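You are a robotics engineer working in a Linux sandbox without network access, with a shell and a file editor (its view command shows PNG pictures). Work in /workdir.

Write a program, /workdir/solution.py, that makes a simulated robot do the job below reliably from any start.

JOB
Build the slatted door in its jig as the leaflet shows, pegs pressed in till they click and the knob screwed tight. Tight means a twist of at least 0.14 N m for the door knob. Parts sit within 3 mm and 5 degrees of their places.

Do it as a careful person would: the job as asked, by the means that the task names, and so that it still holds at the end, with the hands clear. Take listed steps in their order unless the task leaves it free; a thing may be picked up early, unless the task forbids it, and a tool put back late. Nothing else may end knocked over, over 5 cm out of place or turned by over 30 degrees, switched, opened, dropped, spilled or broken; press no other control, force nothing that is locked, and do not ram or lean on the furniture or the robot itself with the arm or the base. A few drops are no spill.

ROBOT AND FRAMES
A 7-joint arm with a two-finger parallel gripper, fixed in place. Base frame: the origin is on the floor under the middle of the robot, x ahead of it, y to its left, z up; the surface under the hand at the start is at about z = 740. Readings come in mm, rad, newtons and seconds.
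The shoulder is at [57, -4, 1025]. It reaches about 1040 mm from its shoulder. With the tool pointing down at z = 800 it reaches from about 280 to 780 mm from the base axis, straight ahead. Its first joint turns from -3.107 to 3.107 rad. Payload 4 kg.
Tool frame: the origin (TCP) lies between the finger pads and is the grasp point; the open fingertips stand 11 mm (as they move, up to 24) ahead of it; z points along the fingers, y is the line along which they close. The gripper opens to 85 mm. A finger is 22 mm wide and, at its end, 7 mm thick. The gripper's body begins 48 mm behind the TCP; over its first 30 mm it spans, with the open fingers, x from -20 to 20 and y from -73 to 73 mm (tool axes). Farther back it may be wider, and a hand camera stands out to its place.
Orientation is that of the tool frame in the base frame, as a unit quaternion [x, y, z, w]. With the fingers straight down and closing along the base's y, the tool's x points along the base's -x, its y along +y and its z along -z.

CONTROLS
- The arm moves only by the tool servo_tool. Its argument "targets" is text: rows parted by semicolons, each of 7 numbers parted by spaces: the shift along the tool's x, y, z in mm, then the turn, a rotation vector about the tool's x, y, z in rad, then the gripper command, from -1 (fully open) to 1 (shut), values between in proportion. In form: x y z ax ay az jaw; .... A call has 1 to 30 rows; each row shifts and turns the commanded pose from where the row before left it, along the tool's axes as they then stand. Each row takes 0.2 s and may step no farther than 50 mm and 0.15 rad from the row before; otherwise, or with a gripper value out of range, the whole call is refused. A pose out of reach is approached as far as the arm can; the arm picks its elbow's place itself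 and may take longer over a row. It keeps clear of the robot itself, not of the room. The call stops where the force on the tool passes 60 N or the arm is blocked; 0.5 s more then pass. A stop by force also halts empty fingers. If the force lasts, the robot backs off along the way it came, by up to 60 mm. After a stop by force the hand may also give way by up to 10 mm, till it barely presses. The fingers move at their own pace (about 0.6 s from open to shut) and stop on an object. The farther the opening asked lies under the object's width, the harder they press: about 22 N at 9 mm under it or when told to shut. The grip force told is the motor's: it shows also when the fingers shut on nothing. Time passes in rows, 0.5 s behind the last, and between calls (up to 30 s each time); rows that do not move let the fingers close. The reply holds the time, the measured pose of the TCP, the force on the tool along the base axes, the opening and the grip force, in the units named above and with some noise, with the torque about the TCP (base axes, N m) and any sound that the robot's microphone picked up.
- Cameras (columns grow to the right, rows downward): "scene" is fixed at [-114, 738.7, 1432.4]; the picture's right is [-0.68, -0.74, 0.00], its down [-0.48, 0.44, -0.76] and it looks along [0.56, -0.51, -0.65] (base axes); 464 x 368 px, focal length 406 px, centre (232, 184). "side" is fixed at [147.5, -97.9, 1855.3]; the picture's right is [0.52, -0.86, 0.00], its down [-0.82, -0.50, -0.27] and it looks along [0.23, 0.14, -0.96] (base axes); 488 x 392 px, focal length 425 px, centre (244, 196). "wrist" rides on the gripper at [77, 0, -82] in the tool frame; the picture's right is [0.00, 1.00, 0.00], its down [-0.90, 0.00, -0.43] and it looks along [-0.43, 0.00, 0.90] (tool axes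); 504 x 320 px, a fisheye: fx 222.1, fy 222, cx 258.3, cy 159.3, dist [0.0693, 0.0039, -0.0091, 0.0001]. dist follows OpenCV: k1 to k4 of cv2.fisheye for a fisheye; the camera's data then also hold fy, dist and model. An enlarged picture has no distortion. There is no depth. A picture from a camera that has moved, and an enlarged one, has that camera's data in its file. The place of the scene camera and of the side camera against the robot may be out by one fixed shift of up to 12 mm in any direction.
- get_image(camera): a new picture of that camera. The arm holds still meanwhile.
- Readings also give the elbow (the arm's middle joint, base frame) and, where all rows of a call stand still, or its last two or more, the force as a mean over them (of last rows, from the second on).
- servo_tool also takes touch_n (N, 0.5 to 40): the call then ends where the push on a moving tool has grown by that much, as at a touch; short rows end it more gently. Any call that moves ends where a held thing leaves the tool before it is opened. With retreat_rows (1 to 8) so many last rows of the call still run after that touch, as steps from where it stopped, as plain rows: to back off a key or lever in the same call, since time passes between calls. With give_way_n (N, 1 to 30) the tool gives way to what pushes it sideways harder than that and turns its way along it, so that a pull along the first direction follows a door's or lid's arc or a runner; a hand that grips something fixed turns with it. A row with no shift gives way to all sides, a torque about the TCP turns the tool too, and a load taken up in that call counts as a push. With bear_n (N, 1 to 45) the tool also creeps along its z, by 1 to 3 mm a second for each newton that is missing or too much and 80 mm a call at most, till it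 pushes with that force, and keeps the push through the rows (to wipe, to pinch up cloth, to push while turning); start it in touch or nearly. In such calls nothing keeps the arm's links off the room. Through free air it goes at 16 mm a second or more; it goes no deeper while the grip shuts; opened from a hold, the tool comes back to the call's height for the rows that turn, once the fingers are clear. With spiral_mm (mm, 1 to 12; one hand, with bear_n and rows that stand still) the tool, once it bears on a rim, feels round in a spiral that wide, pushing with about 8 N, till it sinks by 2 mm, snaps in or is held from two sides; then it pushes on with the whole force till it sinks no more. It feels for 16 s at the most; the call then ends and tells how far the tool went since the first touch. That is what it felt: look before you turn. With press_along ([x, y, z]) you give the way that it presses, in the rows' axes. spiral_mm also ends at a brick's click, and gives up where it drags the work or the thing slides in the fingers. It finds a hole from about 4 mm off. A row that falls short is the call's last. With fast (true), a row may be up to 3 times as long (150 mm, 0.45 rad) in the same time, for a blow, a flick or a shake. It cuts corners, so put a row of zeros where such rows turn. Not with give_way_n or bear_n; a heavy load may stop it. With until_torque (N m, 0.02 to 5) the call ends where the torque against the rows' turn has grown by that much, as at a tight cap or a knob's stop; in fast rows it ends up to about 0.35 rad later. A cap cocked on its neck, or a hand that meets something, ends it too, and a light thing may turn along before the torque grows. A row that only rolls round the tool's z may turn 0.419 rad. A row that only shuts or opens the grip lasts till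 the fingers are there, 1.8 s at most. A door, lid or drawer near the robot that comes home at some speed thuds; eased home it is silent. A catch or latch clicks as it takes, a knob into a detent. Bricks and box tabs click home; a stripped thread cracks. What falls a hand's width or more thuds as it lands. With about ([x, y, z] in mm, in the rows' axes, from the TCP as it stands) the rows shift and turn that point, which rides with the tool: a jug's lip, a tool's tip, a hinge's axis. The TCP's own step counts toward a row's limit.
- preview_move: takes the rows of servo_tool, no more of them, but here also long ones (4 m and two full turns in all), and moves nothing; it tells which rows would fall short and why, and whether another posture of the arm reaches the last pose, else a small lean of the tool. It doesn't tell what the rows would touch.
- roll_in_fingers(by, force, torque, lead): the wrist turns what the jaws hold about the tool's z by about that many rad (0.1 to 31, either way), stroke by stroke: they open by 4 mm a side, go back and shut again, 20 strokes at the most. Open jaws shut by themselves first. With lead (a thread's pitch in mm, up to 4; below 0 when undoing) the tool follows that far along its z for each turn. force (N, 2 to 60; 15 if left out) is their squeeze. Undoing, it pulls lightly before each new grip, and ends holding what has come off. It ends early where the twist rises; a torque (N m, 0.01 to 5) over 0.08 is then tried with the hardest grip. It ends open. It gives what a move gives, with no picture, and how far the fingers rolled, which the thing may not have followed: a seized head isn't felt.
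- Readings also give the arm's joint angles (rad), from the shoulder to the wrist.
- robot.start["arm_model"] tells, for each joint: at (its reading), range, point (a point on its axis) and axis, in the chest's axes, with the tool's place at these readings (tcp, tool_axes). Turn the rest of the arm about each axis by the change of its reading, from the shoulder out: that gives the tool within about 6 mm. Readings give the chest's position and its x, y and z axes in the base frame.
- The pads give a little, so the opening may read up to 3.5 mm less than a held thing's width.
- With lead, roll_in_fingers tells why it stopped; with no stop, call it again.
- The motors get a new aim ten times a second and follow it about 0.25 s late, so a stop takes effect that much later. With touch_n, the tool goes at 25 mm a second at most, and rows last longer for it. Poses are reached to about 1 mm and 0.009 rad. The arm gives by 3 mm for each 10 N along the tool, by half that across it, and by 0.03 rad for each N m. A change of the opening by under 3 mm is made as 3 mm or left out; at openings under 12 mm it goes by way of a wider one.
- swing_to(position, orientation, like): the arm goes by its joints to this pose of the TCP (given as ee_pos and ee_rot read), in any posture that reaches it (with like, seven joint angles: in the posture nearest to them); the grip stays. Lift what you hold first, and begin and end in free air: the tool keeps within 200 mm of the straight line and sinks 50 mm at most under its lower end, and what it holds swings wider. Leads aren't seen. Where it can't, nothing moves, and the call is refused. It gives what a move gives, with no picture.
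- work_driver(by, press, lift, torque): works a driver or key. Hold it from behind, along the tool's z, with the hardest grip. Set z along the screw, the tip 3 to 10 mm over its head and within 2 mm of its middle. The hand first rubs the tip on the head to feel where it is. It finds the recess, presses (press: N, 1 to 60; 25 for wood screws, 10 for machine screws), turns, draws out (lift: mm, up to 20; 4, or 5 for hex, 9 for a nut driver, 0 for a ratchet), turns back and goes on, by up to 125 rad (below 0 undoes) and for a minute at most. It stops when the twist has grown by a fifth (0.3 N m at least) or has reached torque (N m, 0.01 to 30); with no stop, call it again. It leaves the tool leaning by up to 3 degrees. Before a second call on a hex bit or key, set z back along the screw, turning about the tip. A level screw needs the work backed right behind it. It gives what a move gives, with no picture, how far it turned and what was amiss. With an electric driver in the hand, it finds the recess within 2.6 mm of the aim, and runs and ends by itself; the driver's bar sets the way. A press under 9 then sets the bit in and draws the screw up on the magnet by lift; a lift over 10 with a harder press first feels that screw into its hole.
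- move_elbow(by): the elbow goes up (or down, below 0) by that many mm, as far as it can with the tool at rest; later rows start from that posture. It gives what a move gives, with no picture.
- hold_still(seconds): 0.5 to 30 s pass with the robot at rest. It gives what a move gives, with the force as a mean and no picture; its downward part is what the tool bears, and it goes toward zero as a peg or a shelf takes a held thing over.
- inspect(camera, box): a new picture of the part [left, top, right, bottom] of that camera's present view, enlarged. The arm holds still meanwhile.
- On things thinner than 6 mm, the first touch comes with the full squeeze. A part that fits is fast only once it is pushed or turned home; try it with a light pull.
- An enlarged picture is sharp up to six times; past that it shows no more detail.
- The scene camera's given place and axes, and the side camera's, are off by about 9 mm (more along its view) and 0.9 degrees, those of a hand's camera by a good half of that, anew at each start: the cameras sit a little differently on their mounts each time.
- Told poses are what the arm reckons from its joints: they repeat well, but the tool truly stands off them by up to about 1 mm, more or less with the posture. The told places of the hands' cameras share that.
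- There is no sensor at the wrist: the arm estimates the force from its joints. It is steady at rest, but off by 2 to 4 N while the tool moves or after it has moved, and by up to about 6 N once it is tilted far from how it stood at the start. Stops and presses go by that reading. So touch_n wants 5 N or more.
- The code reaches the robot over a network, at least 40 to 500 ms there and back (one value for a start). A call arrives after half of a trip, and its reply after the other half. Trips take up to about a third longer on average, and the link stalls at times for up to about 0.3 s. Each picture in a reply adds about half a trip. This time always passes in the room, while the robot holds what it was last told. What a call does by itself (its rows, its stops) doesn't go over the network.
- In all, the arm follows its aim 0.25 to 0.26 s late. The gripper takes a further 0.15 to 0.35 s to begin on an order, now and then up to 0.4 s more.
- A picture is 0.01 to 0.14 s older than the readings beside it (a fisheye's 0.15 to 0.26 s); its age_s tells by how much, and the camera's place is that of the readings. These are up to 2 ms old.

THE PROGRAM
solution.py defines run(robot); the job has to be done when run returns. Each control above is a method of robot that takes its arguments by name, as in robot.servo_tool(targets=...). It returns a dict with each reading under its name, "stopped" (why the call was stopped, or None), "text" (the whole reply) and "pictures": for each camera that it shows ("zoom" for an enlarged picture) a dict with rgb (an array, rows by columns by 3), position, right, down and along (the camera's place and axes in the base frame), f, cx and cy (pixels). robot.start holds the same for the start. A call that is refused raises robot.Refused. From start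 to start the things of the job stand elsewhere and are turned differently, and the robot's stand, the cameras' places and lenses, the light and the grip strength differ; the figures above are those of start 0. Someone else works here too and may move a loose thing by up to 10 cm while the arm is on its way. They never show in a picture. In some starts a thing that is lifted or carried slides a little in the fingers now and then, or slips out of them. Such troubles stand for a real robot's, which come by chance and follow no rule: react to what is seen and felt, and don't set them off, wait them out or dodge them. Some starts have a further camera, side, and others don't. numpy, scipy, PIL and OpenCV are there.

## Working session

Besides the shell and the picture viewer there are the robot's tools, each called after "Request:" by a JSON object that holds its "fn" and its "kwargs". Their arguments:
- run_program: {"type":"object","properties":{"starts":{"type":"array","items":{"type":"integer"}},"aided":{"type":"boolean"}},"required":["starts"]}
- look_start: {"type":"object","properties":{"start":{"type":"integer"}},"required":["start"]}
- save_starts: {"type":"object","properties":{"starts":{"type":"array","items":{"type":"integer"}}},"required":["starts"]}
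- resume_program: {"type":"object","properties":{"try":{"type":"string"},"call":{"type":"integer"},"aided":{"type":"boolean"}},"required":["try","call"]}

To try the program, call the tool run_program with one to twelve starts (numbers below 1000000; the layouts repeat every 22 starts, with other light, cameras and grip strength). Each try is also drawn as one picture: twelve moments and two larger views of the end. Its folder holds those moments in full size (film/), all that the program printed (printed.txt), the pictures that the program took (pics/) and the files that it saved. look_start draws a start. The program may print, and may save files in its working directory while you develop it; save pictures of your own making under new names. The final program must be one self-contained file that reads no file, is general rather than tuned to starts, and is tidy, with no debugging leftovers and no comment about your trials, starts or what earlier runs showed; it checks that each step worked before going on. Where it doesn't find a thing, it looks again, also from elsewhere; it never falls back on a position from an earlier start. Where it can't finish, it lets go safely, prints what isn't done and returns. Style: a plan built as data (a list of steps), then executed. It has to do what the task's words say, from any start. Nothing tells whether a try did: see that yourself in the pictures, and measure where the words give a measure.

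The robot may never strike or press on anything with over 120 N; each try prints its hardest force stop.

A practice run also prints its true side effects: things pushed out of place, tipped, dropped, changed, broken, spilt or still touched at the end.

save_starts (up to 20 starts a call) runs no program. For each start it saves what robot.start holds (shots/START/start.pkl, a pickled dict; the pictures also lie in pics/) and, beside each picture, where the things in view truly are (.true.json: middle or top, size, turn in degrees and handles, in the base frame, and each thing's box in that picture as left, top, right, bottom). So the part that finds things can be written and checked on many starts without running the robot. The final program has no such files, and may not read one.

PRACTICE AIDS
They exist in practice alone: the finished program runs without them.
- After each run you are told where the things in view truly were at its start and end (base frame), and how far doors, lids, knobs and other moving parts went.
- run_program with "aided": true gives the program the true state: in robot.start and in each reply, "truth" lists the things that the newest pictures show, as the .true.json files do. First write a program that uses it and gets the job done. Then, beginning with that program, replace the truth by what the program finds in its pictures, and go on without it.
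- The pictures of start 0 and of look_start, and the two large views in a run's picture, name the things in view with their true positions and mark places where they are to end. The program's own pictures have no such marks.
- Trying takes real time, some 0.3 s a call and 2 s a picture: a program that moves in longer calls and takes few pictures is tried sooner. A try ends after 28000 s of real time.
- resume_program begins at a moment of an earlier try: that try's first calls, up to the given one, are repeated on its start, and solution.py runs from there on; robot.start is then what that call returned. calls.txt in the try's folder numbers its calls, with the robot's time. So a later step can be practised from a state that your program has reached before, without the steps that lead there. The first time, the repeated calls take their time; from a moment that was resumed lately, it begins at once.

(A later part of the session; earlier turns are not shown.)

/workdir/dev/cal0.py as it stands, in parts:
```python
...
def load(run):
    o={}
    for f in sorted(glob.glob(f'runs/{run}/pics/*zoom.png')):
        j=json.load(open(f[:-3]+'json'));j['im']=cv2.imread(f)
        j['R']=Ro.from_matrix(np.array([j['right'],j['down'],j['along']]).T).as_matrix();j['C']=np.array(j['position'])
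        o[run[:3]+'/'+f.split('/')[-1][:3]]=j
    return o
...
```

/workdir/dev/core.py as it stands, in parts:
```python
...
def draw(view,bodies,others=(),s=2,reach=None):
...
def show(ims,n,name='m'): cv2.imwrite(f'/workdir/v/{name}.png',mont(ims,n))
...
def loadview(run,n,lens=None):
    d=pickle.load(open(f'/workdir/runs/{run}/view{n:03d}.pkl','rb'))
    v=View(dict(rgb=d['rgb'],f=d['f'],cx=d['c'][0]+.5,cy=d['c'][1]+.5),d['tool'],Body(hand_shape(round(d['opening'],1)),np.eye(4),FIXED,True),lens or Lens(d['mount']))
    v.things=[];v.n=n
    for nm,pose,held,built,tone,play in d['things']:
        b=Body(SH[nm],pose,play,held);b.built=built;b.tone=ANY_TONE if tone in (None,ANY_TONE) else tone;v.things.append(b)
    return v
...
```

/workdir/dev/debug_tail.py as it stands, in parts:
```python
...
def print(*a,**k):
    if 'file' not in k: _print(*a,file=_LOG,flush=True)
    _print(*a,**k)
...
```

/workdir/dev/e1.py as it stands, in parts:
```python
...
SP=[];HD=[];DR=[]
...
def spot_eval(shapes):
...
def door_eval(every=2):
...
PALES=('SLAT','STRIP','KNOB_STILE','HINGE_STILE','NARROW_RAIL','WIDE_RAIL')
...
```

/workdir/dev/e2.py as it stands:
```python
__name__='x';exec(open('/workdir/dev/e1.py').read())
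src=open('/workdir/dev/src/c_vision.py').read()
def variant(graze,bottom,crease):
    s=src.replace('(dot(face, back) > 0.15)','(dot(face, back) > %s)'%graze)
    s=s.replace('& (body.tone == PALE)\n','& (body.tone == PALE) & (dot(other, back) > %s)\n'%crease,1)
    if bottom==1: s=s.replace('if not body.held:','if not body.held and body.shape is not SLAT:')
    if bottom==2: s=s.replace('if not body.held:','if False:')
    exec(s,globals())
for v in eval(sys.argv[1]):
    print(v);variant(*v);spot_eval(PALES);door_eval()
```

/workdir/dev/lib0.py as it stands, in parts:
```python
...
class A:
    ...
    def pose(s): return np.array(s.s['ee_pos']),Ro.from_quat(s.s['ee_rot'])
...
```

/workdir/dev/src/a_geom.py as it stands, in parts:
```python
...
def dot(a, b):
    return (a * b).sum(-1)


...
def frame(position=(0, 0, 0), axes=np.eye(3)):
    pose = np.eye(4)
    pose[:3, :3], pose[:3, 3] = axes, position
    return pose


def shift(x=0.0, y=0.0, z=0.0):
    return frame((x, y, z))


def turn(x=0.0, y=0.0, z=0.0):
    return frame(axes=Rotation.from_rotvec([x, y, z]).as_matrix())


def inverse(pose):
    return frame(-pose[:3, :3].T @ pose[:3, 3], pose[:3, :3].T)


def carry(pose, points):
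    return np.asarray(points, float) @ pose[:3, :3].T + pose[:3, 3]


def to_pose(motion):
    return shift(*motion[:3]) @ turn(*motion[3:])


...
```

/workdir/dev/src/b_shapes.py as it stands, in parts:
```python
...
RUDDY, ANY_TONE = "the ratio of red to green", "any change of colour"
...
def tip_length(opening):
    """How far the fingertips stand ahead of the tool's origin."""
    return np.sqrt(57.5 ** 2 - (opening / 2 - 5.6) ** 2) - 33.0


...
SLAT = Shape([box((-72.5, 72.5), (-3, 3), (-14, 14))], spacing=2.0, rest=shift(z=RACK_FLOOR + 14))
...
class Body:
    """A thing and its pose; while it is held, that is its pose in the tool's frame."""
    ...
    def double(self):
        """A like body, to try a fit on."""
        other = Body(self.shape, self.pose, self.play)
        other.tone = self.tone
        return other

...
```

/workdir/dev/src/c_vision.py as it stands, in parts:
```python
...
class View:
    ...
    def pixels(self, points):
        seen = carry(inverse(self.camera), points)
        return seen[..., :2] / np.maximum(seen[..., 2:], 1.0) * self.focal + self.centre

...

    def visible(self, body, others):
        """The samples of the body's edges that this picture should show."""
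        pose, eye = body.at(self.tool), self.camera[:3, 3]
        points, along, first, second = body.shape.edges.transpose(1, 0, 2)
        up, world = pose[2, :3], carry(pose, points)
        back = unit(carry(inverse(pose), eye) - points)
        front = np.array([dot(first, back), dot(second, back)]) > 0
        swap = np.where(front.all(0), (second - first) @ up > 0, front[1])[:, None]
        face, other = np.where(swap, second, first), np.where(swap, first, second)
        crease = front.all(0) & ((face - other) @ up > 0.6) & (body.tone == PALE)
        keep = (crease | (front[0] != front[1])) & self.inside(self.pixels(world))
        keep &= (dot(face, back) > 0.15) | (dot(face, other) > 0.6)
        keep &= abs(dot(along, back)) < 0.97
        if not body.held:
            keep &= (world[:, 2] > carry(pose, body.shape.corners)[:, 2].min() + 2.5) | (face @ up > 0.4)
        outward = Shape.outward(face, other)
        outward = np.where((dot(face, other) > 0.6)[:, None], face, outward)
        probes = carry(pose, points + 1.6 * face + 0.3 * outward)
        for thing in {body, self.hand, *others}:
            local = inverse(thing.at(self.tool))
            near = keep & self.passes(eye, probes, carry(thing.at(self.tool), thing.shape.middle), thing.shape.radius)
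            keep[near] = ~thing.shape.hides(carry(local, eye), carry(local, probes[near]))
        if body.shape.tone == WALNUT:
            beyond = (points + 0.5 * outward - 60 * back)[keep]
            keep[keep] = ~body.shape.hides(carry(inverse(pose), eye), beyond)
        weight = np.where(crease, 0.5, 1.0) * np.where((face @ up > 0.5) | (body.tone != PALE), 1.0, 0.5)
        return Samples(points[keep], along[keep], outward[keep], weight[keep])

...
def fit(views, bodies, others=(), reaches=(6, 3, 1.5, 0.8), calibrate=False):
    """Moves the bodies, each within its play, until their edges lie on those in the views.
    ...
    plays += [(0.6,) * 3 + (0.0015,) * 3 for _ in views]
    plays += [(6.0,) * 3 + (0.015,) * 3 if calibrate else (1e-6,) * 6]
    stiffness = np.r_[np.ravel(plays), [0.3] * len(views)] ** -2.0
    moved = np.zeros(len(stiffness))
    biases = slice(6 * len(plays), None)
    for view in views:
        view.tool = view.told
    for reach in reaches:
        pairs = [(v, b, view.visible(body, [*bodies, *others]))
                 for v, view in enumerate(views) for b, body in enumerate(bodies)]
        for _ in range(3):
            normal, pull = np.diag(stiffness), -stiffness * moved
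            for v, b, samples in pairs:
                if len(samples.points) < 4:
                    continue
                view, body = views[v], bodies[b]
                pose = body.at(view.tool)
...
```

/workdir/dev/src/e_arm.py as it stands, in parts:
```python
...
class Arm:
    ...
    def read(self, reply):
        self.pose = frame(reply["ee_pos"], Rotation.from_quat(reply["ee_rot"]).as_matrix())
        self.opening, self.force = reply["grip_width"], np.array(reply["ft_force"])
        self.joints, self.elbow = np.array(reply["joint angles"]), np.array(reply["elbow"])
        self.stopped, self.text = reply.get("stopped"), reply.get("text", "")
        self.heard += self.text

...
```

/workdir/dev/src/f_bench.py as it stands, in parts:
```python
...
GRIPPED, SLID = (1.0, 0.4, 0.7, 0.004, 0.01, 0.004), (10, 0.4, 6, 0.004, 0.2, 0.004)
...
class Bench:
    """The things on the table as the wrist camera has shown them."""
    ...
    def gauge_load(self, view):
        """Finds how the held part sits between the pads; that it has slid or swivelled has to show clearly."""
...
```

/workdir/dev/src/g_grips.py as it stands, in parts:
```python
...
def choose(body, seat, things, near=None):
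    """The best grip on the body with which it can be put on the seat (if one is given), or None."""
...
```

```bash
cd /workdir; cat > dev/e3.py <<'E'
import sys;sys.argv=['','[]'];exec(open('/workdir/dev/e2.py').read())
variant(0,2,2);ims=[]
for run,nm,n,mv,d in SP:
    if nm!='SLAT': continue
    v=loadview(run,n);ax=v.pixels(np.array([b.centre for b in v.things if b.shape is SH[nm] and not b.built]))
    b=[b for b in v.things if b.shape is SH[nm] and not b.built][np.linalg.norm(ax-v.size/2,axis=1).argmin()]
    P=b.pose@to_pose(mv*[1,1,1,1e-3,1e-3,1e-3]);true=carry(P,b.shape.middle)+v.told[:3,:3]@d;o=[t for t in v.things if t is not b];e=[]
    for p in ((2,1),(-2,-1),(0,0)):
        t=b.double();t.pose=b.pose@shift(*p);fit([v],[t],o,(5,2.5,1.2,.7));e.append((t.centre-true)@v.told[:3,0])
    if abs(np.array(e)).max()>1.2:
        print(run,n,np.array(e),mv,d,(b.centre-true)@v.told[:3,0]);ims.append(cv2.resize(draw(v,[t],o,s=2),(640,640)))
show(ims,3)
E
python3 dev/e3.py
```

```text
020_start0 68 [-1.97  0.65  0.64] [-0.7 -0.2 -0.1  0.   0.  -0. ] [-0.1 -0.6  0.3] -0.5997261865058418
020_start0 76 [-0.49 -3.21 -0.49] [ 0.3  0.4 -0.1  0.  -0.   1. ] [ 1.1 -0.3 -0.9] -1.399138984377911
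020_start0 91 [-2.44  0.28  0.27] [-0.6 -0.1 -0.1 -0.   0.   1. ] [ 0.3 -0.1 -0.4] -0.9002179896132888
020_start3 68 [1.47 1.45 1.46] [ 0.8  0.9 -0.1  0.  -0.  -2. ] [-1.2 -0.6  0.1] 0.3961828166341759
020_start3 72 [1.53 1.52 1.52] [ 0.9  0.6 -0.2  0.  -0.  -0. ] [-0.9 -1.  -0.3] -0.00036962388946691616
```

View /workdir/v/m.png

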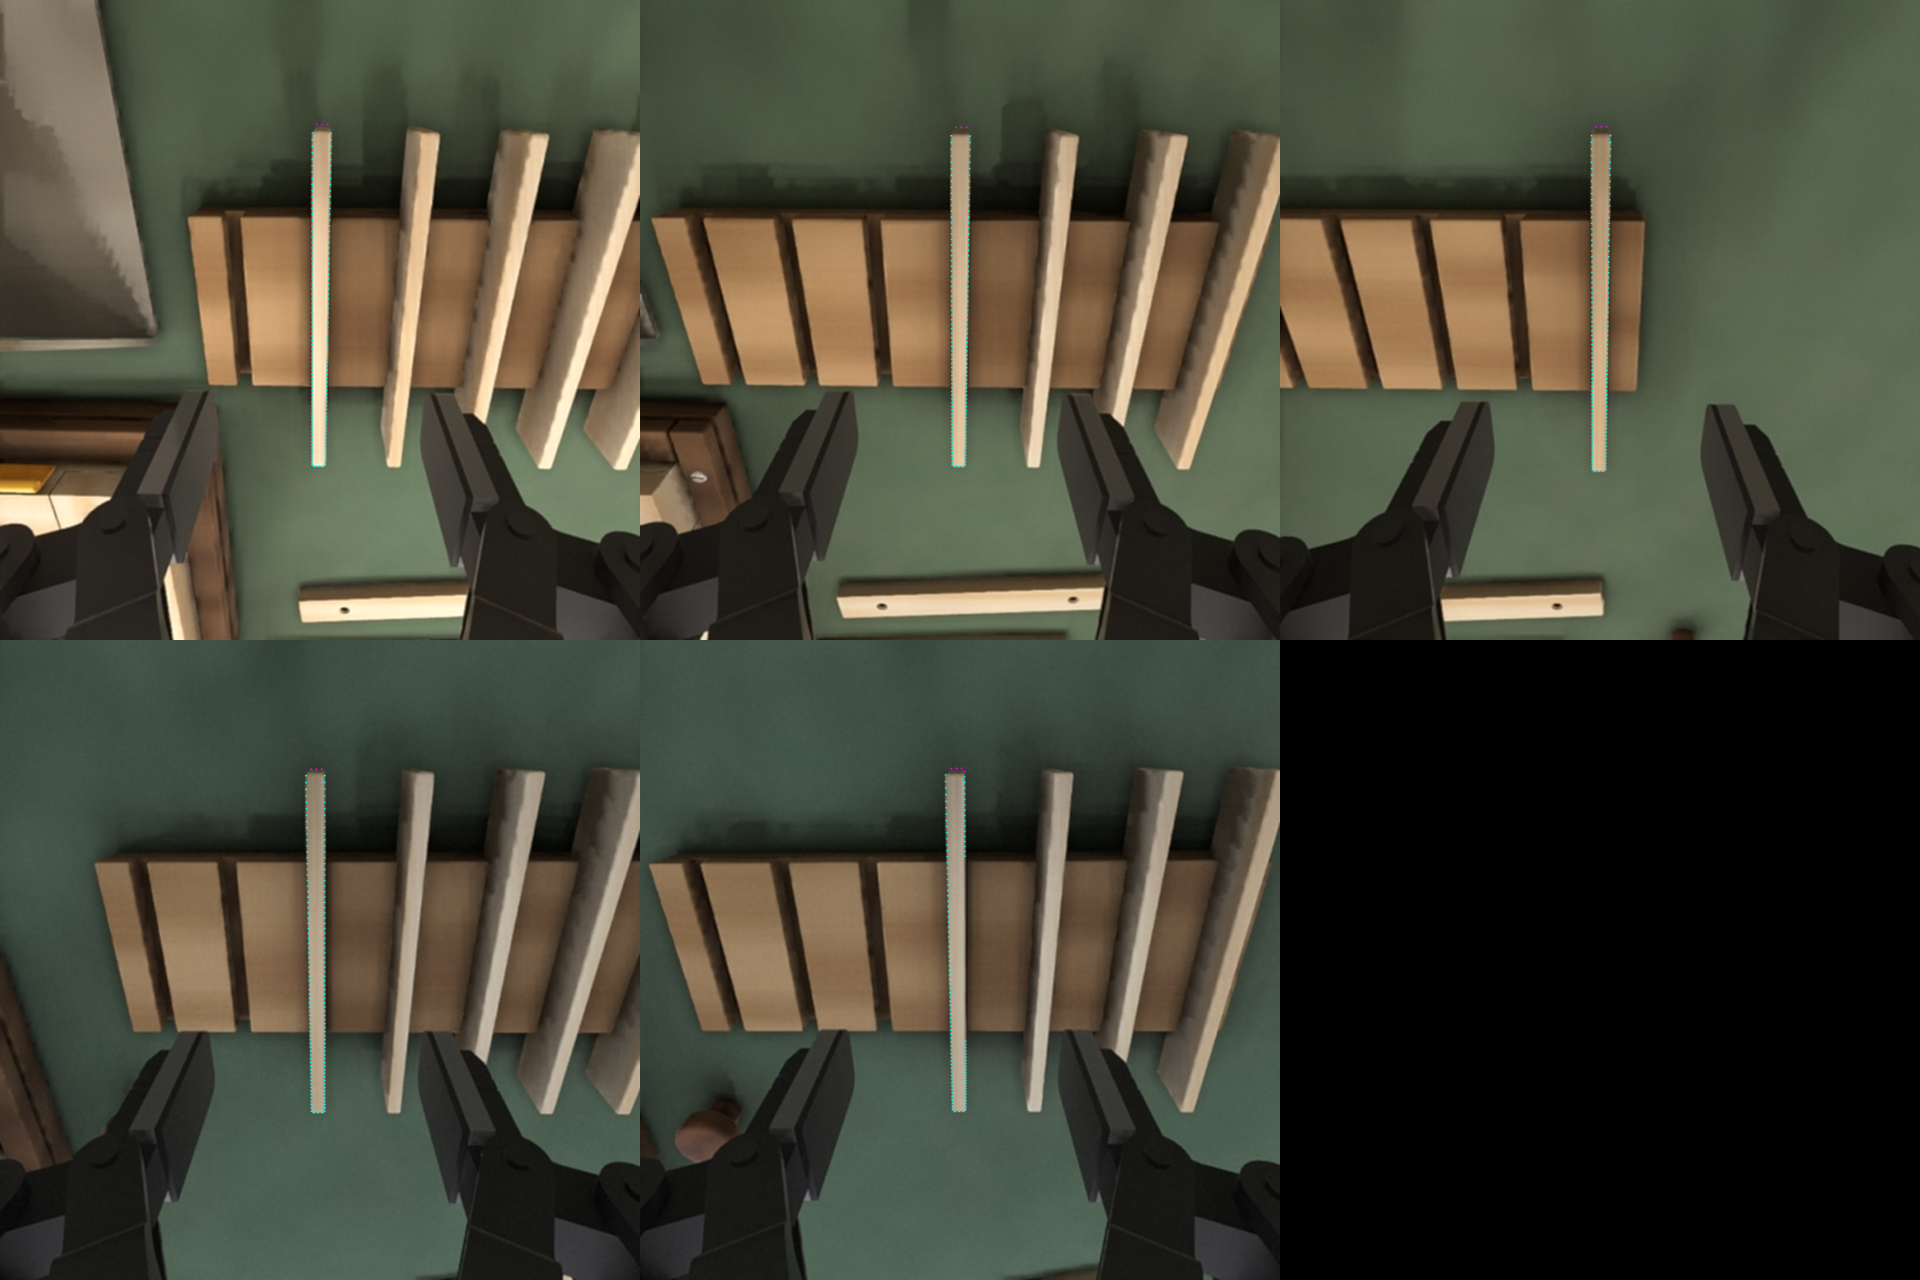

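```bash
cd /workdir; cp dev/src/c_vision.py dev/c_vision_020.py; python3 - <<'E'
p='dev/src/c_vision.py';s=open(p).read()
s=s.replace('''    def visible(self, body, others):
        """The samples of the body's edges that this picture should show."""''','''    def visible(self, body, others, reach=1.0):
        """The samples of the body's edges that this picture should show, with no like edge within the reach."""''')
s=s.replace('''        front = np.array([dot(first, back), dot(second, back)]) > 0
''','''        facing = np.array([dot(first, back), dot(second, back)])
        front = facing > 0
''')
s=s.replace('''        keep &= (dot(face, back) > 0.15) | (dot(face, other) > 0.6)
''','''        steep = abs(facing).argmin(0)
        depth = abs(np.where(steep[:, None], first, second)) @ (body.shape.high - body.shape.low)
        sliver = np.choose(steep, facing) * depth
        keep &= (sliver < V0) | (sliver > V1 * reach + V2) | (dot(face, other) > 0.6)
''')
s=s.replace("if not body.held:\n            keep &= (world","if not body.held and BOT(body):\n            keep &= (world")
s=s.replace("view.visible(body, [*bodies, *others]))","view.visible(body, [*bodies, *others], reach))")
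open('dev/c_try.py','w').write(s)
E
cat > dev/e2.py <<'E'
__name__='x';exec(open('/workdir/dev/e1.py').read())
exec(open('/workdir/dev/c_try.py').read())
for V0,V1,V2,bot in eval(sys.argv[1]):
    BOT=[lambda b:1,lambda b:b.shape is not SLAT,lambda b:0][bot]
    print(V0,V1,V2,bot);spot_eval(('SLAT','STRIP','KNOB_STILE'));door_eval()
E
time (python3 dev/e2.py "[(.4,2,.5,0),(.4,2,.5,1),(.4,2,.5,2)]" > /tmp/a0 & python3 dev/e2.py "[(.4,1,.5,2),(.8,1.5,0,2),(.4,1,3,2)]" > /tmp/a1; wait); cat /tmp/a0 /tmp/a1
```

```text
0.4 2 0.5 0
  spot KNOB_STILE   n 16 mean -0.49 std 0.49 max 1.2 spread 0.00/0.0 lateral 0.22/0.7 agree 0.94 min 0.92
  spot SLAT         n 44 mean 0.12 std 0.64 max 1.6 spread 0.02/0.4 lateral 0.51/2.0 agree 1.00 min 0.91
  spot STRIP        n 10 mean -0.61 std 0.58 max 1.5 spread 0.00/0.0 lateral 0.35/1.1 agree 0.97 min 0.93
  door 020_start0 [0.31 0.26 0.21] [0.63 0.58 0.43] agree 0.90 []
  door 020_start2 [0.29 0.4  0.34] [0.77 0.8  0.65] agree 0.91 []
  door 020_start3 [0.36 0.34 0.38] [0.76 0.59 0.66] agree 0.87 []
  door 020_start4 [0.45 0.23 0.17] [1.29 0.55 0.33] agree 0.86 [116. 116.]
  door 020_start7 [0.18 0.19 0.17] [0.41 0.33 0.31] agree 0.92 []
0.4 2 0.5 1
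  spot KNOB_STILE   n 16 mean -0.49 std 0.49 max 1.2 spread 0.00/0.0 lateral 0.22/0.7 agree 0.94 min 0.92
  spot SLAT         n 44 mean 0.07 std 0.65 max 1.6 spread 0.01/0.0 lateral 0.51/2.0 agree 1.00 min 0.91
  spot STRIP        n 10 mean -0.61 std 0.58 max 1.5 spread 0.00/0.0 lateral 0.35/1.1 agree 0.97 min 0.93
  door 020_start0 [0.31 0.26 0.21] [0.63 0.58 0.43] agree 0.90 []
  door 020_start2 [0.29 0.4  0.34] [0.77 0.8  0.65] agree 0.91 []
  door 020_start3 [0.36 0.34 0.38] [0.76 0.59 0.66] agree 0.87 []
  door 020_start4 [0.45 0.23 0.17] [1.29 0.55 0.33] agree 0.86 [116. 116.]
  door 020_start7 [0.18 0.19 0.17] [0.41 0.33 0.31] agree 0.92 []
0.4 2 0.5 2
  spot KNOB_STILE   n 16 mean -0.49 std 0.49 max 1.2 spread 0.00/0.0 lateral 0.22/0.7 agree 0.94 min 0.92
  spot SLAT         n 44 mean 0.07 std 0.65 max 1.6 spread 0.01/0.0 lateral 0.51/2.0 agree 1.00 min 0.91
  spot STRIP        n 10 mean -0.47 std 0.50 max 1.2 spread 0.00/0.0 lateral 0.35/1.1 agree 0.96 min 0.93
  door 020_start0 [0.31 0.26 0.21] [0.63 0.58 0.43] agree 0.90 []
  door 020_start2 [0.29 0.4  0.34] [0.77 0.8  0.65] agree 0.91 []
  door 020_start3 [0.36 0.34 0.38] [0.76 0.59 0.66] agree 0.87 []
  door 020_start4 [0.45 0.23 0.17] [1.29 0.55 0.33] agree 0.86 [116. 116.]
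  door 020_start7 [0.18 0.19 0.17] [0.41 0.33 0.31] agree 0.92 []
0.4 1 0.5 2
  spot KNOB_STILE   n 16 mean -0.50 std 0.50 max 1.3 spread 0.00/0.0 lateral 0.22/0.7 agree 0.94 min 0.92
  spot SLAT         n 44 mean 0.02 std 0.65 max 1.6 spread 0.01/0.1 lateral 0.51/2.0 agree 0.99 min 0.91
  spot STRIP        n 10 mean -0.50 std 0.55 max 1.2 spread 0.00/0.0 lateral 0.35/1.1 agree 0.95 min 0.93
  door 020_start0 [0.31 0.26 0.22] [0.63 0.58 0.43] agree 0.90 []
  door 020_start2 [0.29 0.41 0.34] [0.77 0.8  0.65] agree 0.91 []
  door 020_start3 [0.35 0.34 0.38] [0.76 0.59 0.67] agree 0.87 []
  door 020_start4 [0.46 0.23 0.17] [1.29 0.55 0.33] agree 0.86 [116. 116.]
  door 020_start7 [0.18 0.21 0.17] [0.42 0.41 0.3 ] agree 0.92 []
0.8 1.5 0 2
  spot KNOB_STILE   n 16 mean -0.50 std 0.50 max 1.3 spread 0.00/0.0 lateral 0.22/0.7 agree 0.94 min 0.92
  spot SLAT         n 44 mean -0.00 std 0.64 max 1.6 spread 0.04/0.5 lateral 0.51/2.0 agree 0.99 min 0.91
  spot STRIP        n 10 mean -0.50 std 0.55 max 1.2 spread 0.00/0.0 lateral 0.35/1.1 agree 0.95 min 0.93
  door 020_start0 [0.32 0.26 0.22] [0.63 0.58 0.43] agree 0.90 []
  door 020_start2 [0.29 0.41 0.34] [0.77 0.8  0.65] agree 0.91 []
  door 020_start3 [0.35 0.34 0.38] [0.76 0.59 0.67] agree 0.87 []
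  door 020_start4 [0.46 0.23 0.17] [1.29 0.55 0.33] agree 0.86 [116. 116.]
  door 020_start7 [0.19 0.22 0.17] [0.42 0.41 0.3 ] agree 0.92 []
0.4 1 3 2
  spot KNOB_STILE   n 16 mean -0.47 std 0.50 max 1.2 spread 0.00/0.0 lateral 0.22/0.7 agree 0.94 min 0.92
  spot SLAT         n 44 mean 0.08 std 0.63 max 1.6 spread 0.01/0.0 lateral 0.51/2.0 agree 1.00 min 0.91
  spot STRIP        n 10 mean -0.47 std 0.50 max 1.2 spread 0.00/0.0 lateral 0.35/1.1 agree 0.96 min 0.93
  door 020_start0 [0.31 0.26 0.21] [0.63 0.58 0.43] agree 0.90 []
  door 020_start2 [0.3  0.4  0.33] [0.77 0.8  0.65] agree 0.91 []
  door 020_start3 [0.36 0.34 0.38] [0.76 0.59 0.66] agree 0.87 []
  door 020_start4 [0.45 0.23 0.17] [1.29 0.55 0.33] agree 0.86 [116. 116.]
  door 020_start7 [0.18 0.2  0.17] [0.41 0.33 0.31] agree 0.92 []
real	0m38.255s
user	1m9.663s
sys	0m0.828s
```

```bash
cd /workdir; python3 - <<'E'
s=open('dev/c_try.py').read()
s=s.replace("(sliver < V0) | (sliver > V1 * reach + V2)","(sliver < 0.4) | (sliver > 2 * reach + 0.5)").replace(" and BOT(body)","")
open('dev/src/c_vision.py','w').write(s)
E
cat > dev/e4.py <<'E'
__name__='x';exec(open('/workdir/dev/e1.py').read())
def log(*a): LOG.append(a)
PERT=[(0,0,0),(0,-9,0),(0,0,.1),(0,0,-.1),(0,0,.3),(0,0,-.3),(3,0,0),(-3,0,0)]
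def held_eval(nm,prep=None,every=2,first=True):
    global LOG
    E=[]
    for run,n_,n,d,f in [h for h in HD if h[1]==nm and h[4]==first and (run_ok(h))][::every]:
        v=loadview(run,n);b=[b for b in v.things if b.held][0];b.width=pickle.load(open(f'/workdir/runs/{run}/view{n:03d}.pkl','rb'))['opening']
        true=(frame(d*(1,0,1)) if abs(d).max()>2 else np.eye(4))@b.pose;pads=shift(z=tip_length(b.width)-6);row=[]
        B=Bench.__new__(Bench);B.load=b;B.things=v.things
        if prep: prep(b)
        for x,z,p in PERT:
            LOG=[];b.pose=pads@shift(x,0,z)@turn(y=p)@inverse(pads)@true;B.gauge_load(v)
            e=carry(b.pose,b.shape.corners)-carry(true,b.shape.corners);e=e@true[:3,:3];row.append([abs(e[:,0]).mean(),abs(e[:,2]).max()])
        E.append(row)
    E=np.array(E);print(nm,len(E),'ok',((E[...,0]<1.8)&(E[...,1]<3.5)).sum(0),'\n   med x',np.median(E[...,0],0),'z',np.median(E[...,1],0),'\n   max x',E[...,0].max(0),'z',E[...,1].max(0),flush=True)
def run_ok(h): return not (h[0]=='020_start4' and h[2] in (86,87,88))
if len(sys.argv)>1: exec(sys.argv[1])
E
time (python3 dev/e4.py "held_eval('SLAT')" > /tmp/a0 & python3 dev/e4.py "held_eval('SLAT',lambda b:setattr(b,'tone',ANY_TONE))" > /tmp/a1; wait); cat /tmp/a0 /tmp/a1
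```

```text
SLAT 22 ok [22  5  7  5 10  8  9  3] 
   med x [0.11 0.43 1.35 1.41 1.9  2.1  2.53 2.89] z [0.15 8.79 5.82 7.2  3.08 7.68 1.05 0.48] 
   max x [0.96 6.58 5.89 3.15 5.91 6.02 3.01 3.29] z [ 0.88  9.05  8.58  8.52 26.37 25.86  6.71  2.07]
SLAT 22 ok [22  6  9  5  8  7  8  3] 
   med x [0.2  0.89 1.34 1.37 1.85 2.   1.74 2.78] z [0.22 5.24 2.95 7.18 2.82 2.88 1.31 0.51] 
   max x [1.11 7.51 2.94 3.37 5.99 9.73 3.82 3.35] z [ 1.01 21.72  8.72 20.65 26.05 22.89  8.67  2.07]
real	0m26.623s
user	0m49.344s
sys	0m0.205s
```

```bash
cd /workdir; for s in 0 2 3 4 7; do awk '/STEP 1[0-6] /{s=1} /STEP 17/{s=0} s&&/STEP/{printf "\n%s ",$6} s&&/choice/{printf "%s ",$0} s&&/ down /{printf "%s",$0} s&&/check/{printf " %s", $3" "$4" "$5" "$6" "$7} s&&/misfit/{printf "%s",$0}' runs/020_start$s/log.txt | sed 's/stance \[[^]]*\] q \[[^]]*\]//; s/  */ /g' | cut -c1-200; done
```

```text
1 choice 11.1 [6. 7. 3.] down [-0.4 -2.7 0.6] [-0.1 -0.1 2.4 | 4 5 -1] None 0.94/143 [-0.7 0.2 0.5 | 0.82/149 [-0.8 0.2 3.2 | misfit 2.1
2 choice 11.7 [6. 7. 3.] down [-0.2 -3.5 1.3] [0.5 -0.3 2.8 | 3 1 1] None 0.87/148 [1.0 -0.0 1.3 | 0.82/150 [0.9 -0.0 3.4 | misfit 2.4
3 choice 11.7 [6. 7. 3.] down [ 0.3 -2.5 0.7] [0.8 -0.2 2.6 | 3 0 -1] None 0.84/149 [1.4 0.2 0.7 | 0.81/150 [1.3 0.3 3.0 | misfit 2.3
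4 choice 11.7 [6. 7. 3.] down [ 0.8 -3.2 0.3] [0.1 -0.5 2.8 | 6 5 1] None 0.91/147 [0.0 -0.4 0.5 | 0.82/149 [0.0 -0.4 3.5 | misfit 3.1
5 choice 11.7 [6. 7. 3.] down [ 0.4 -2.9 0.3] [-0.1 -0.3 2.5 | 1 1 -3] None 0.89/147 [-0.3 -0.0 0.6 | 0.82/149 [-0.2 -0.1 3.0 | misfit 2.8
6 choice 11.4 [6. 7. 7.] down [ 0.1 -2.5 1.1] [0.1 -0.5 6.5 | 1 8 -0] None 0.84/149 [1.1 -0.2 1.3 | 0.79/150 [0.6 -0.1 7.1 | misfit 2.2
7 choice 8.2 [ 6. 7. 23.5] down [ 0.4 -2.1 0.1] [0.2 -0.1 22.9 | 2 2 -1] None 0.85/148 [1.3 -0.1 0.5 | 0.70/150 [-0.0 0.1 21.2 | misfit 1.9

1 choice 11.7 [6. 7. 3.] down [ 1.6 -1.3 -2.3] [0.4 -0.2 2.5 | 4 1 -3] None 0.97/140 [0.5 0.5 0.1 | 0.92/141 [0.4 0.5 1.6 | misfit 1.4
2 choice 11.7 [6. 7. 3.] down [-0.6 -1.2 -3.2] [0.6 -0.3 2.8 | -2 2 1] None 0.91/141 [1.3 0.2 -0.3 | 0.87/143 [1.3 0.1 2.4 | misfit 1.4
3 choice 11.7 [6. 7. 3.] down [ 2.3 -1.3 -0.7] [-0.0 -0.0 3.4 | 3 2 2] None 0.94/147 [0.9 -0.0 -0.5 | 0.84/144 [7.3 -0.1 2.3 | misfit 2.0
4 choice 11.1 [6. 7. 3.] down [-0.3 -0.2 -0.8] [-0.4 -0.3 3.3 | -4 -0 2] None 0.93/143 [0.6 0.2 0.0 | 0.85/147 [0.8 0.1 3.0 | misfit 1.3
5 choice 10.1 [6. 7. 7.] down [-0.8 1.4 -0.4] [-0.5 0.2 6.3 | -2 -0 -2] None 0.86/144 [0.5 0.2 -0.1 | 0.79/150 [1.3 0.2 5.6 | misfit 0.8
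6 choice 8.4 [ 6. 7. 11.] down [0. 0. 0.2] [-0.9 0.0 11.8 | -0 4 5] None 0.93/142 [0.0 0.3 -0.3 | 0.73/150 [0.1 0.4 8.2 | misfit 1.1
7 choice 5.6 [ 6. 7. 23.5] down [-3. 1.3 1.9] [-0.3 0.4 24.0 | -2 5 2] None 0.98/142 [-0.3 0.2 -0.4 | 0.66/157 [-1.6 0.5 15.0 | misfit 1.3

1 choice 11.7 [6. 7. 3.] down [-1.4 -1.7 0.1] [0.0 -0.4 2.7 | 0 5 0] None 0.92/71 [-0.8 -0.2 -0.3 | 0.72/78 [-1.0 -0.4 2.8 | misfit 1.5
2 choice 11.7 [6. 7. 3.] down [-0.8 -1.9 0.5] [-0.6 -0.5 3.0 | 2 5 3] None 0.89/148 [1.1 -0.1 0.1 | 0.82/150 [1.0 -0.2 3.2 | misfit 1.7
3 choice 11.7 [6. 7. 3.] down [-1.2 -2.8 0.3] [0.6 -0.2 2.5 | 2 -2 2] None 0.87/75 [-0.8 0.1 -0.7 | 0.74/77 [-0.8 -0.0 2.3 | misfit 2.0
4 choice 11.7 [6. 7. 3.] down [-1.7 -0.2 0.6] [0.4 -0.2 2.7 | 2 2 3] None 0.87/75 [-0.6 0.1 -0.7 | 0.71/78 [-0.6 -0.1 2.9 | misfit 2.0
5 choice 11.1 [6. 7. 3.] down [-0.8 -0.4 1.1] [0.3 -0.4 3.3 | -2 1 -3] None 0.87/75 [-0.8 -0.2 -0.4 | 0.75/77 [-0.1 -0.5 4.0 | misfit 1.6
6 choice 10.8 [6. 7. 7.] down [ 2.1 -1.1 2.2] [-1.8 -0.3 8.0 | -1 7 2] None 0.86/145 [1.4 -0.1 0.5 | 0.85/150 [0.2 0.0 6.4 | misfit 2.2
7 choice 7.7 [ 6. 7. 23.5] down [ 1.1 -1.1 2.6] [-0.9 0.3 23.4 | 4 1 -5] None 0.85/148 [-0.0 -0.6 0.9 | 0.73/150 [-1.5 -0.8 21.7 | misfit 2.1

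1 choice 11.7 [6. 7. 3.] down [0.9 0.2 0.5] [0.3 -0.3 2.5 | 5 1 -1] None 0.92/71 [-0.6 0.4 -0.8 | 0.79/73 [-0.8 0.3 2.5 | misfit 2.1
2 choice 11.7 [6. 7. 3.] down [ 0.1 -0.7 1.6] [0.1 -0.2 2.7 | 2 1 1] None 0.89/148 [1.1 0.1 0.4 | 0.83/150 [1.2 0.2 2.9 | misfit 1.4
3 choice 11.7 [6. 7. 3.] down [-0.4 -1.4 -0.3] [0.2 -0.1 2.7 | 4 2 1] None 0.94/147 [0.5 0.1 0.3 | 0.86/149 [0.5 0.1 2.6 | misfit 1.6
4 choice 11.7 [6. 7. 3.] down [-0.1 -0.6 0.5] [0.1 -0.3 2.8 | 0 1 1] None 0.89/148 [1.0 -0.1 1.0 | 0.84/150 [0.9 -0.0 3.2 | misfit 1.8
5 choice 11.7 [6. 7. 3.] down [0. 0.5 1.7] [0.2 -0.5 2.7 | 1 2 2] None 0.88/148 [0.8 -0.2 0.4 | 0.82/150 [0.8 -0.1 2.6 | misfit 1.1
6 choice 10.8 [6. 7. 7.] down [-0.6 0.7 -0.6] [-0.1 -0.3 6.4 | -1 2 4] None 0.86/148 [0.7 -0.2 1.1 | 0.85/150 [0.7 -0.2 7.4 | misfit 2.0
7 choice 7.8 [ 6. 7. 23.5] down [-2.4 0.1 8.7] [-0.1 0.4 27.4 | -2 13 4] None down [-1.2 -0.3 5.2] [-0.5 -0.1 26.4 | -6 9 3] None 0.78/68 [-0.0 1.4 -0.3 | 0.78/78 [-0.6 -0.2 26.0 | misfit 2.0

1 choice 11.7 [6. 7. 3.] down [ 2.5 -0.6 -1.3] [0.4 0.2 2.4 | 3 1 1] None 0.95/140 [1.1 0.4 0.8 | 0.85/145 [1.2 0.4 2.8 | misfit 2.7
2 choice 11.7 [6. 7. 3.] down [ 1.9 -1.5 -1.1] [0.2 0.1 1.9 | -4 3 -1] None 0.98/140 [0.9 0.3 -0.1 | 0.89/142 [1.1 0.3 2.5 | misfit 1.9
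3 choice 11.7 [6. 7. 3.] down [ 2.3 0.9 -2.1] [0.2 -0.6 2.8 | -5 3 0] None 0.89/148 [1.3 0.2 0.6 | 0.85/146 [1.1 0.2 3.9 | misfit 1.8
4 choice 11.7 [6. 7. 3.] down [ 4. -1.3 -0.1] [-0.2 -0.4 3.4 | 0 4 1] None 0.94/147 [0.6 0.1 0.2 | 0.84/149 [0.8 0.1 3.3 | misfit 2.4
5 choice 11.7 [6. 7. 3.] down [4.1 0.5 0.5] [0.1 -0.2 3.5 | 0 -2 -2] None 0.88/148 [1.0 -0.1 0.5 | 0.83/150 [1.1 -0.0 3.2 | misfit 1.6
6 choice 11.2 [6. 7. 7.] down [ 5.9 -0.2 0. ] [-0.1 -0.4 6.4 | -2 0 4] None 0.88/144 [1.2 0.0 0.6 | 0.83/150 [1.1 0.1 6.2 | misfit 1.5
7 choice 7.9 [ 6. 7. 23.5] down [0.9 0.8 0.3] [-0.5 0.2 24.1 | 3 1 1] None 0.84/148 [0.9 -0.1 -0.2 | 0.70/150 [2.0 0.5 22.1 | misfit 1.1
```

```bash
cd /workdir; cat > dev/e5.py <<'E'
__name__='x';exec(open('/workdir/dev/e1.py').read())
for nm in PALES+('PEG',):
    E=[]
    for run,n_,n,d,f in [h for h in HD if h[1]==nm and h[4] and abs(h[3]).max()<2.4]:
        v=loadview(run,n);b=[b for b in v.things if b.held][0];o=[t for t in v.things if t is not b];true=b.centre+d;row=[-d]
        for tone in (b.shape.tone,ANY_TONE):
            t=Body(b.shape,b.pose,GRIPPED,True);t.tone=tone;fit([v],[t],o,(2,1.2,.8));row.append(t.centre-true)
        E.append(row)
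    E=np.array(E);print(nm,len(E),'mean',*E.mean(0),'std',*E.std(0))
E
python3 dev/e5.py; for s in 0 2 3 4 7; do awk '/STEP/{printf " %s:",$2} / down /{printf "d"} /stage/{if(!z)printf "S";z=1} /search/{z=0;printf "?"} /elbow/{printf "e"} /unwind/{printf "U"}' runs/020_start$s/log.txt; echo; done
```

```text
SLAT 42 mean [0.04 0.18 0.14] [-0.13  0.15  0.05] [-0.01  0.13  0.02] std [0.6  0.45 0.57] [0.58 0.54 0.53] [0.56 0.55 0.53]
STRIP 10 mean [-0.47  0.4   0.93] [-0.83  0.49  0.58] [-0.81  0.49  0.57] std [0.54 0.35 0.52] [0.75 0.37 0.35] [0.74 0.37 0.38]
KNOB_STILE 16 mean [-0.5   0.15 -0.14] [-0.54  0.23 -0.17] [-0.55  0.22 -0.28] std [0.5  0.49 0.52] [0.48 0.51 0.31] [0.48 0.51 0.31]
HINGE_STILE 13 mean [-0.38  0.16  0.38] [-0.52  0.16  0.27] [-0.53  0.16  0.21] std [0.71 0.45 0.47] [0.41 0.46 0.45] [0.41 0.47 0.43]
NARROW_RAIL 14 mean [-0.21  0.19 -0.29] [-0.36  0.19 -0.13] [-0.39  0.19 -0.18] std [0.71 0.42 0.4 ] [0.49 0.41 0.39] [0.64 0.41 0.39]
WIDE_RAIL 14 mean [-0.25  0.13 -0.16] [-0.38  0.14  0.1 ] [-0.33  0.14  0.04] std [0.73 0.36 0.45] [0.35 0.36 0.42] [0.35 0.35 0.42]
PEG 17 mean [-0.28 -0.11 -0.71] [-0.06 -0.08 -0.89] [-0.03 -0.07 -1.04] std [0.99 0.5  0.77] [0.71 0.49 0.8 ] [0.73 0.53 0.79]
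 0:e 1:d 2:ed 3:d 4:d 5:d 6:Se?ed 7:Se?d 8:Se?ed 9: 10:d 11:ed 12:d 13:ed? 14:ed 15:d 16:d 17:d 18:d 19:dd
 0:ee 1:d 2:d 3:d 4:d 5:ed 6:ed 7:eed 8:Se?ed 9: 10:d 11:d 12:d 13:d 14:d 15:d 16:d 17:d 18:d 19:ddddS?d?
 0:e 1:d 2:d 3:d 4:d 5:ed 6:ede 7:Se?d 8:Se?ed 9: 10:d 11:ed 12:ed 13:d 14:d 15:d 16:d 17:d 18:d 19:eddd
 0:e 1:d 2:d 3:d 4:eed 5:d 6:d 7:Se?d 8:Seee?ed 9: 10:d 11:d 12:d 13:d 14:d 15:d 16:dd 17:dddd 18:dd 19:d
 0:e 1:d 2:d 3:d 4:d 5:d 6:d 7:S?d 8:S?d 9: 10:d 11:d 12:d 13:d 14:d 15:d 16:d 17:ed 18:d 19:ed
```

```bash
cd /workdir; for s in 0 3 7; do awk '/STEP 19/,0' runs/020_start$s/log.txt | grep -v "TRUTH\|TOUCH" | cut -c1-150; done; awk '/STEP 13/,/STEP 14/' runs/020_start0/log.txt | tail -22 | cut -c1-150
```

```text
   STEP 19 screw on the knob call 424 t 859.4 real 1538
   spot KNOB 109 1.00/68 [0.7 0.6 -0.1 | -0 -0 -29]
   spot KNOB 110 1.00/71 [-0.5 -0.4 -0.1 | 0 -0 -11]
   spot KNOB 111 1.00/70 [-0.0 -0.8 -0.1 | 0 -0 -12]
   choice 9.6 [30.  7.  3.] stance [512.04  -0.93 777.65  -0.    -0.     4.98] q [-0.93  0.8   0.    1.61  0.    0.74  1.84]
   gripped 29.5 err [0.2 0.3 -0.4 | -0 -0 2] [ 0.7 -0.3  0.8]
   held 112 [0.98] [-0.4 -0.1 -0.1 | 0 -8 0]
   door 113 drift [-0.1 -0.1 -0.1 | 1 -0 0] FRAM 0.88/338 [-0.18 -0.09  0.  ]
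   down [1.2 0.6 0.1] [-0.4 0.2 9.4 | 2 2 -1] stopped in row 7: the force on the tool changed by as much a
   held 114 [0.99] [0.1 -0.0 -0.1 | 0 -8 -0]
   proud 9.6 short 3
   held 115 [0.98] [-0.1 0.0 0.2 | -0 -12 0]
   door 116 drift [-0.1 0.0 -0.2 | 1 -0 0] FRAM 0.90/328 [ 0.01 -0.07  0.01]
   down [0.5 0.6 0.9] [0.2 -0.7 5.4 | 0 -3 -3] stopped in row 8: the force on the tool changed by as much a
   held 117 [0.98] [0.1 0.0 0.0 | 0 -5 0]
   proud 5.4 short 3
   [962.0] [333.5, 50.3, 823.8] 44.4 fingers rolled: 16.406 | strokes: 6
   roll [0.9 1.2 3.6 | -23 -68 2438] None [ 1.06  0.6   1.23  2.4  -0.92  0.72 -3.07]
   [1022.1] [333.6, 50.5, 822.2] 44.4 fingers rolled: 12.566 | strokes: 5
   roll [1.2 0.8 2.0 | -43 -57 2440] None [ 1.08  0.64  1.25  2.38 -0.92  0.76 -3.07]
   [1074.8] [333.5, 50.6, 821.8] 44.9 fingers rolled: 8.308 | strokes: 5 | stopped: the twist at the wrist rose to the torque asked for
   roll [-0.5 0.9 1.6 | 17 35 -2056] the twist at the wrist rose to the torque asked for [ 0.79  0.43  0.75  2.39 -0.58  0.49 -1.71]
   door 118 drift [-0.1 0.1 -0.1 | 0 -0 -0] FRAM 0.76/416 [-0.24 -0.05  0.  ]
   check 118 0.95/67 [-1.2 0.7 -0.5 | -8 8 2]
   check 118 0.96/69 [-0.9 1.3 -0.1 | 8 38 -2051]
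   misfit 1.6
The door is built.
   END real 2479
   STEP 19 screw on the knob call 393 t 812.9 real 1414
   spot KNOB 102 0.95/69 [0.4 0.8 -0.2 | 0 -0 -54]
   spot KNOB 103 1.00/69 [-0.0 0.0 -0.2 | -0 0 -1]
   spot KNOB 104 0.97/72 [-0.3 -0.4 -0.1 | 0 -0 20]
   choice 8.6 [30.  7.  3.] stance [516.63  -0.54 777.77   0.     0.     2.29] q [-0.54  0.8   0.    1.59 -0.    0.75 -0.85]
   gripped 30.0 err [-0.2 0.3 0.3 | 0 -3 -1] [0.  0.  0.9]
   [848.9] [382.9, -49.6, 847.8] 30.0 out of reach, approached as far as the arm can: row 1
   elbow [-0.5   0.41 -0.44  2.17  0.3   0.62  2.07] [-0.15  0.37  0.    2.18  0.    0.59  2.37]
   held 105 [1.] [-1.2 -0.1 -0.3 | -0 -8 0]
   door 106 drift [-0.2 0.0 0.4 | -0 -0 -0] FRAM 0.84/216 [ 0.16  0.16 -0.01]
   down [-1.   0.2  1.2] [0.5 0.4 9.2 | 0 0 2] stopped in row 7: the force on the tool changed by as much a
   held 107 [0.98] [-0.1 0.0 -0.0 | -0 -6 0]
   proud 9.3 short 3
   held 108 [1.] [-0.0 -0.0 0.0 | 0 -5 0]
   door 109 drift [-0.0 0.0 0.5 | -0 -0 0] FRAM 0.84/207 [ 0.02  0.03 -0.01]
   down [ 0.  -1.3  0.9] [-0.2 0.1 8.3 | -1 -2 -4] stopped in row 7: the force on the tool changed by as much a
   held 110 [0.98] [-0.0 -0.0 -0.0 | -0 -7 -0]
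   proud 8.5 short 3
   held 111 [1.] [0.0 -0.0 0.1 | 0 -5 0]
   door 112 drift [0.1 -0.1 0.3 | -0 0 0] FRAM 0.84/206 [-0.1  -0.22 -0.01]
   down [-0.7 -2.1  5.9] [0.5 1.1 5.4 | 6 5 4] None
   held 113 [0.97] [-0.1 -0.0 -0.1 | 0 -7 -0]
   proud 5.6 short 3
   [934.0] [383.3, -49.3, 821.2] 44.0 fingers rolled: 17.977 | strokes: 6
   roll [-0.9 2.2 1.7 | 28 19 856] None [ 0.49  0.59  0.93  2.21 -0.75  0.74 -2.23]
   [994.3] [383.9, -49.0, 820.1] 44.0 fingers rolled: 13.439 | strokes: 5
   roll [0.2 2.3 0.6 | 14 2 -22] None [ 0.61  0.69  1.15  2.22 -0.92  0.86 -2.93]
   [1034.8] [383.5, -49.3, 817.9] 44.0 fingers rolled: 5.62 | strokes: 4 | stopped: the twist at the wrist rose to the torque asked for
   roll [-1.5 3.0 -1.5 | 51 22 998] the twist at the wrist rose to the torque asked for [ 0.45  0.57  0.88  2.23 -0.76  0.7  -2.08]
   door 114 drift [0.0 0.2 0.3 | -1 1 0] FRAM 0.67/334 [-0.33 -0.09 -0.01]
   check 114 1.00/67 [-0.8 0.9 -0.6 | -4 8 6]
   check 114 0.96/71 [-1.4 2.1 -1.6 | 43 14 1006]
   misfit 1.3
The door is built.
   END real 2334
   STEP 19 screw on the knob call 371 t 753.7 real 1313
   spot KNOB 102 1.00/69 [1.3 0.2 -0.1 | -0 0 21]
   spot KNOB 103 1.00/74 [0.1 -0.1 -0.1 | -0 0 1]
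   choice 9.7 [30.  7.  3.] stance [592.74  -0.77 777.51   0.    -0.     1.  ] q [-0.77  0.94  0.    1.27 -0.    0.94 -2.14]
   gripped 29.5 err [-0.0 0.5 0.4 | -0 -0 0] [0.6 0.8 1.3]
   [784.7] [483.5, 50.6, 847.0] 29.5 out of reach, approached as far as the arm can: row 1
   elbow [-0.12  0.56 -0.34  1.86  0.26  0.76  1.46] [ 0.12  0.53  0.    1.87 -0.    0.74  1.7 ]
   held 104 [0.98] [-0.8 -0.1 -0.3 | -0 -8 -0]
   door 105 drift [0.1 -0.5 -0.3 | -1 -1 -0] FRAM 0.87/207 [ 0.02 -0.64  0.01]
   down [ 2.6 -2.8 -0.4] [0.9 0.8 5.2 | 1 -2 2] stopped in row 8: the force on the tool changed by as much a
   held 106 [0.95] [-0.0 -0.0 0.0 | -0 -7 0]
   proud 5.3 short 3
   [855.1] [483.5, 50.5, 822.6] 44.5 fingers rolled: 17.977 | strokes: 6
   roll [0.7 0.8 2.9 | 4 -19 878] None [ 0.76  0.78  1.    1.91 -0.81  0.93 -2.95]
   [915.0] [482.9, 49.6, 821.8] 44.5 fingers rolled: 12.566 | strokes: 5
   roll [1.2 0.2 2.1 | 11 -11 882] None [ 0.75  0.77  0.99  1.92 -0.82  0.92 -2.93]
   [966.2] [483.2, 49.4, 821.5] 44.5 fingers rolled: 6.964 | strokes: 5 | stopped: the twist at the wrist rose to the torque asked for
   roll [0.5 -0.9 1.8 | -14 -2 -1992] the twist at the wrist rose to the torque asked for [ 0.15  0.57  0.07  1.9  -0.07  0.66 -0.22]
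   door 107 drift [0.1 0.1 -0.2 | -0 -0 0] FRAM 0.88/378 [0.15 0.07 0.01]
   check 107 0.74/72 [0.5 -0.7 -0.9 | 4 -15 5]
   check 107 0.71/73 [0.4 -0.3 0.1 | -3 -7 -2004]
   misfit 1.2
The door is built.
   END real 2218
   spot SLAT 76 1.00/150 [0.3 0.4 -0.1 | 0 -0 1]
   choice 11.7 [6. 7. 3.] stance [619.25  -0.4  789.3    0.    -0.     3.56] q [-0.4   0.98  0.    1.13 -0.    1.03  0.41]
   gripped 6.0 err [-0.1 0.0 0.6 | 4 -1 -5] [1.3 0.1 1.5]
   [632.2] [433.3, -6.9, 836.5] 6.0 out of reach, approached as far as the arm can: row 1
   elbow [-0.25  0.72  0.37  1.93 -0.89  1.2  -1.92] [-0.5   0.7   0.    1.92 -0.71  1.04 -2.1 ]
   TRUTH before SLAT d [ 1.1 -0.3 -0.9] yaw 90.0 -180 tilt 130 40
   held 77 [0.75 0.75 0.76 0.76 0.68 0.73 0.73 0.73 0.77] [-0.1 0.0 -0.2 | 0 -2 -1]
   door 77 drift [-0.0 0.4 -0.5 | 0 0 0] FRAM 0.93/396 [0.09 0.04 0.02]
   down [ 0.8 -3.2  0.3] [0.1 -0.5 2.8 | 6 5 1] None
   TRUTH before SLAT d [ 0.9 -0.1 -0.5] yaw 90.0 180 tilt 130 40
   held 78 [0.76 0.81 0.82 0.82 0.81 0.74 0.76 0.79 0.74] [-0.1 0.1 -0.1 | 0 2 -3]
   proud 3.1 short 3
   door 79 drift [0.1 0.5 -0.3 | 1 0 0] FRAM 0.95/428 [-0.21 -0.14  0.01]
   check 79 0.91/147 [0.0 -0.4 0.5 | 1 -35 -1]
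   check 79 0.82/149 [0.0 -0.4 3.5 | 2 -23 -1]
   TRUTH placed SLAT d [-1.   0.2 -1.2] yaw 90.0 -179 tilt 130 40
   misfit 3.1
   fallen SLAT [80, 81, 82] 0.90 [431.44  50.28 767.85] up [-0.    0.63  0.77] 0.79 [443.26  50.23 767.63] up [ 0.    0.62 -0.78]
   confirm STRIP [1.   0.97 0.  ] [180.  60.   0.] [1.3 -0.1 -0.1 | -0 1 1]
   confirm SLAT [1.   0.97 0.94] [ 68. 132.  68.] [-0.0 0.0 0.0 | 0 0 0]
   search [80, 81, 82] missing []
   STEP 14 put in slat 5 call 323 t 660.2 real 1119
```

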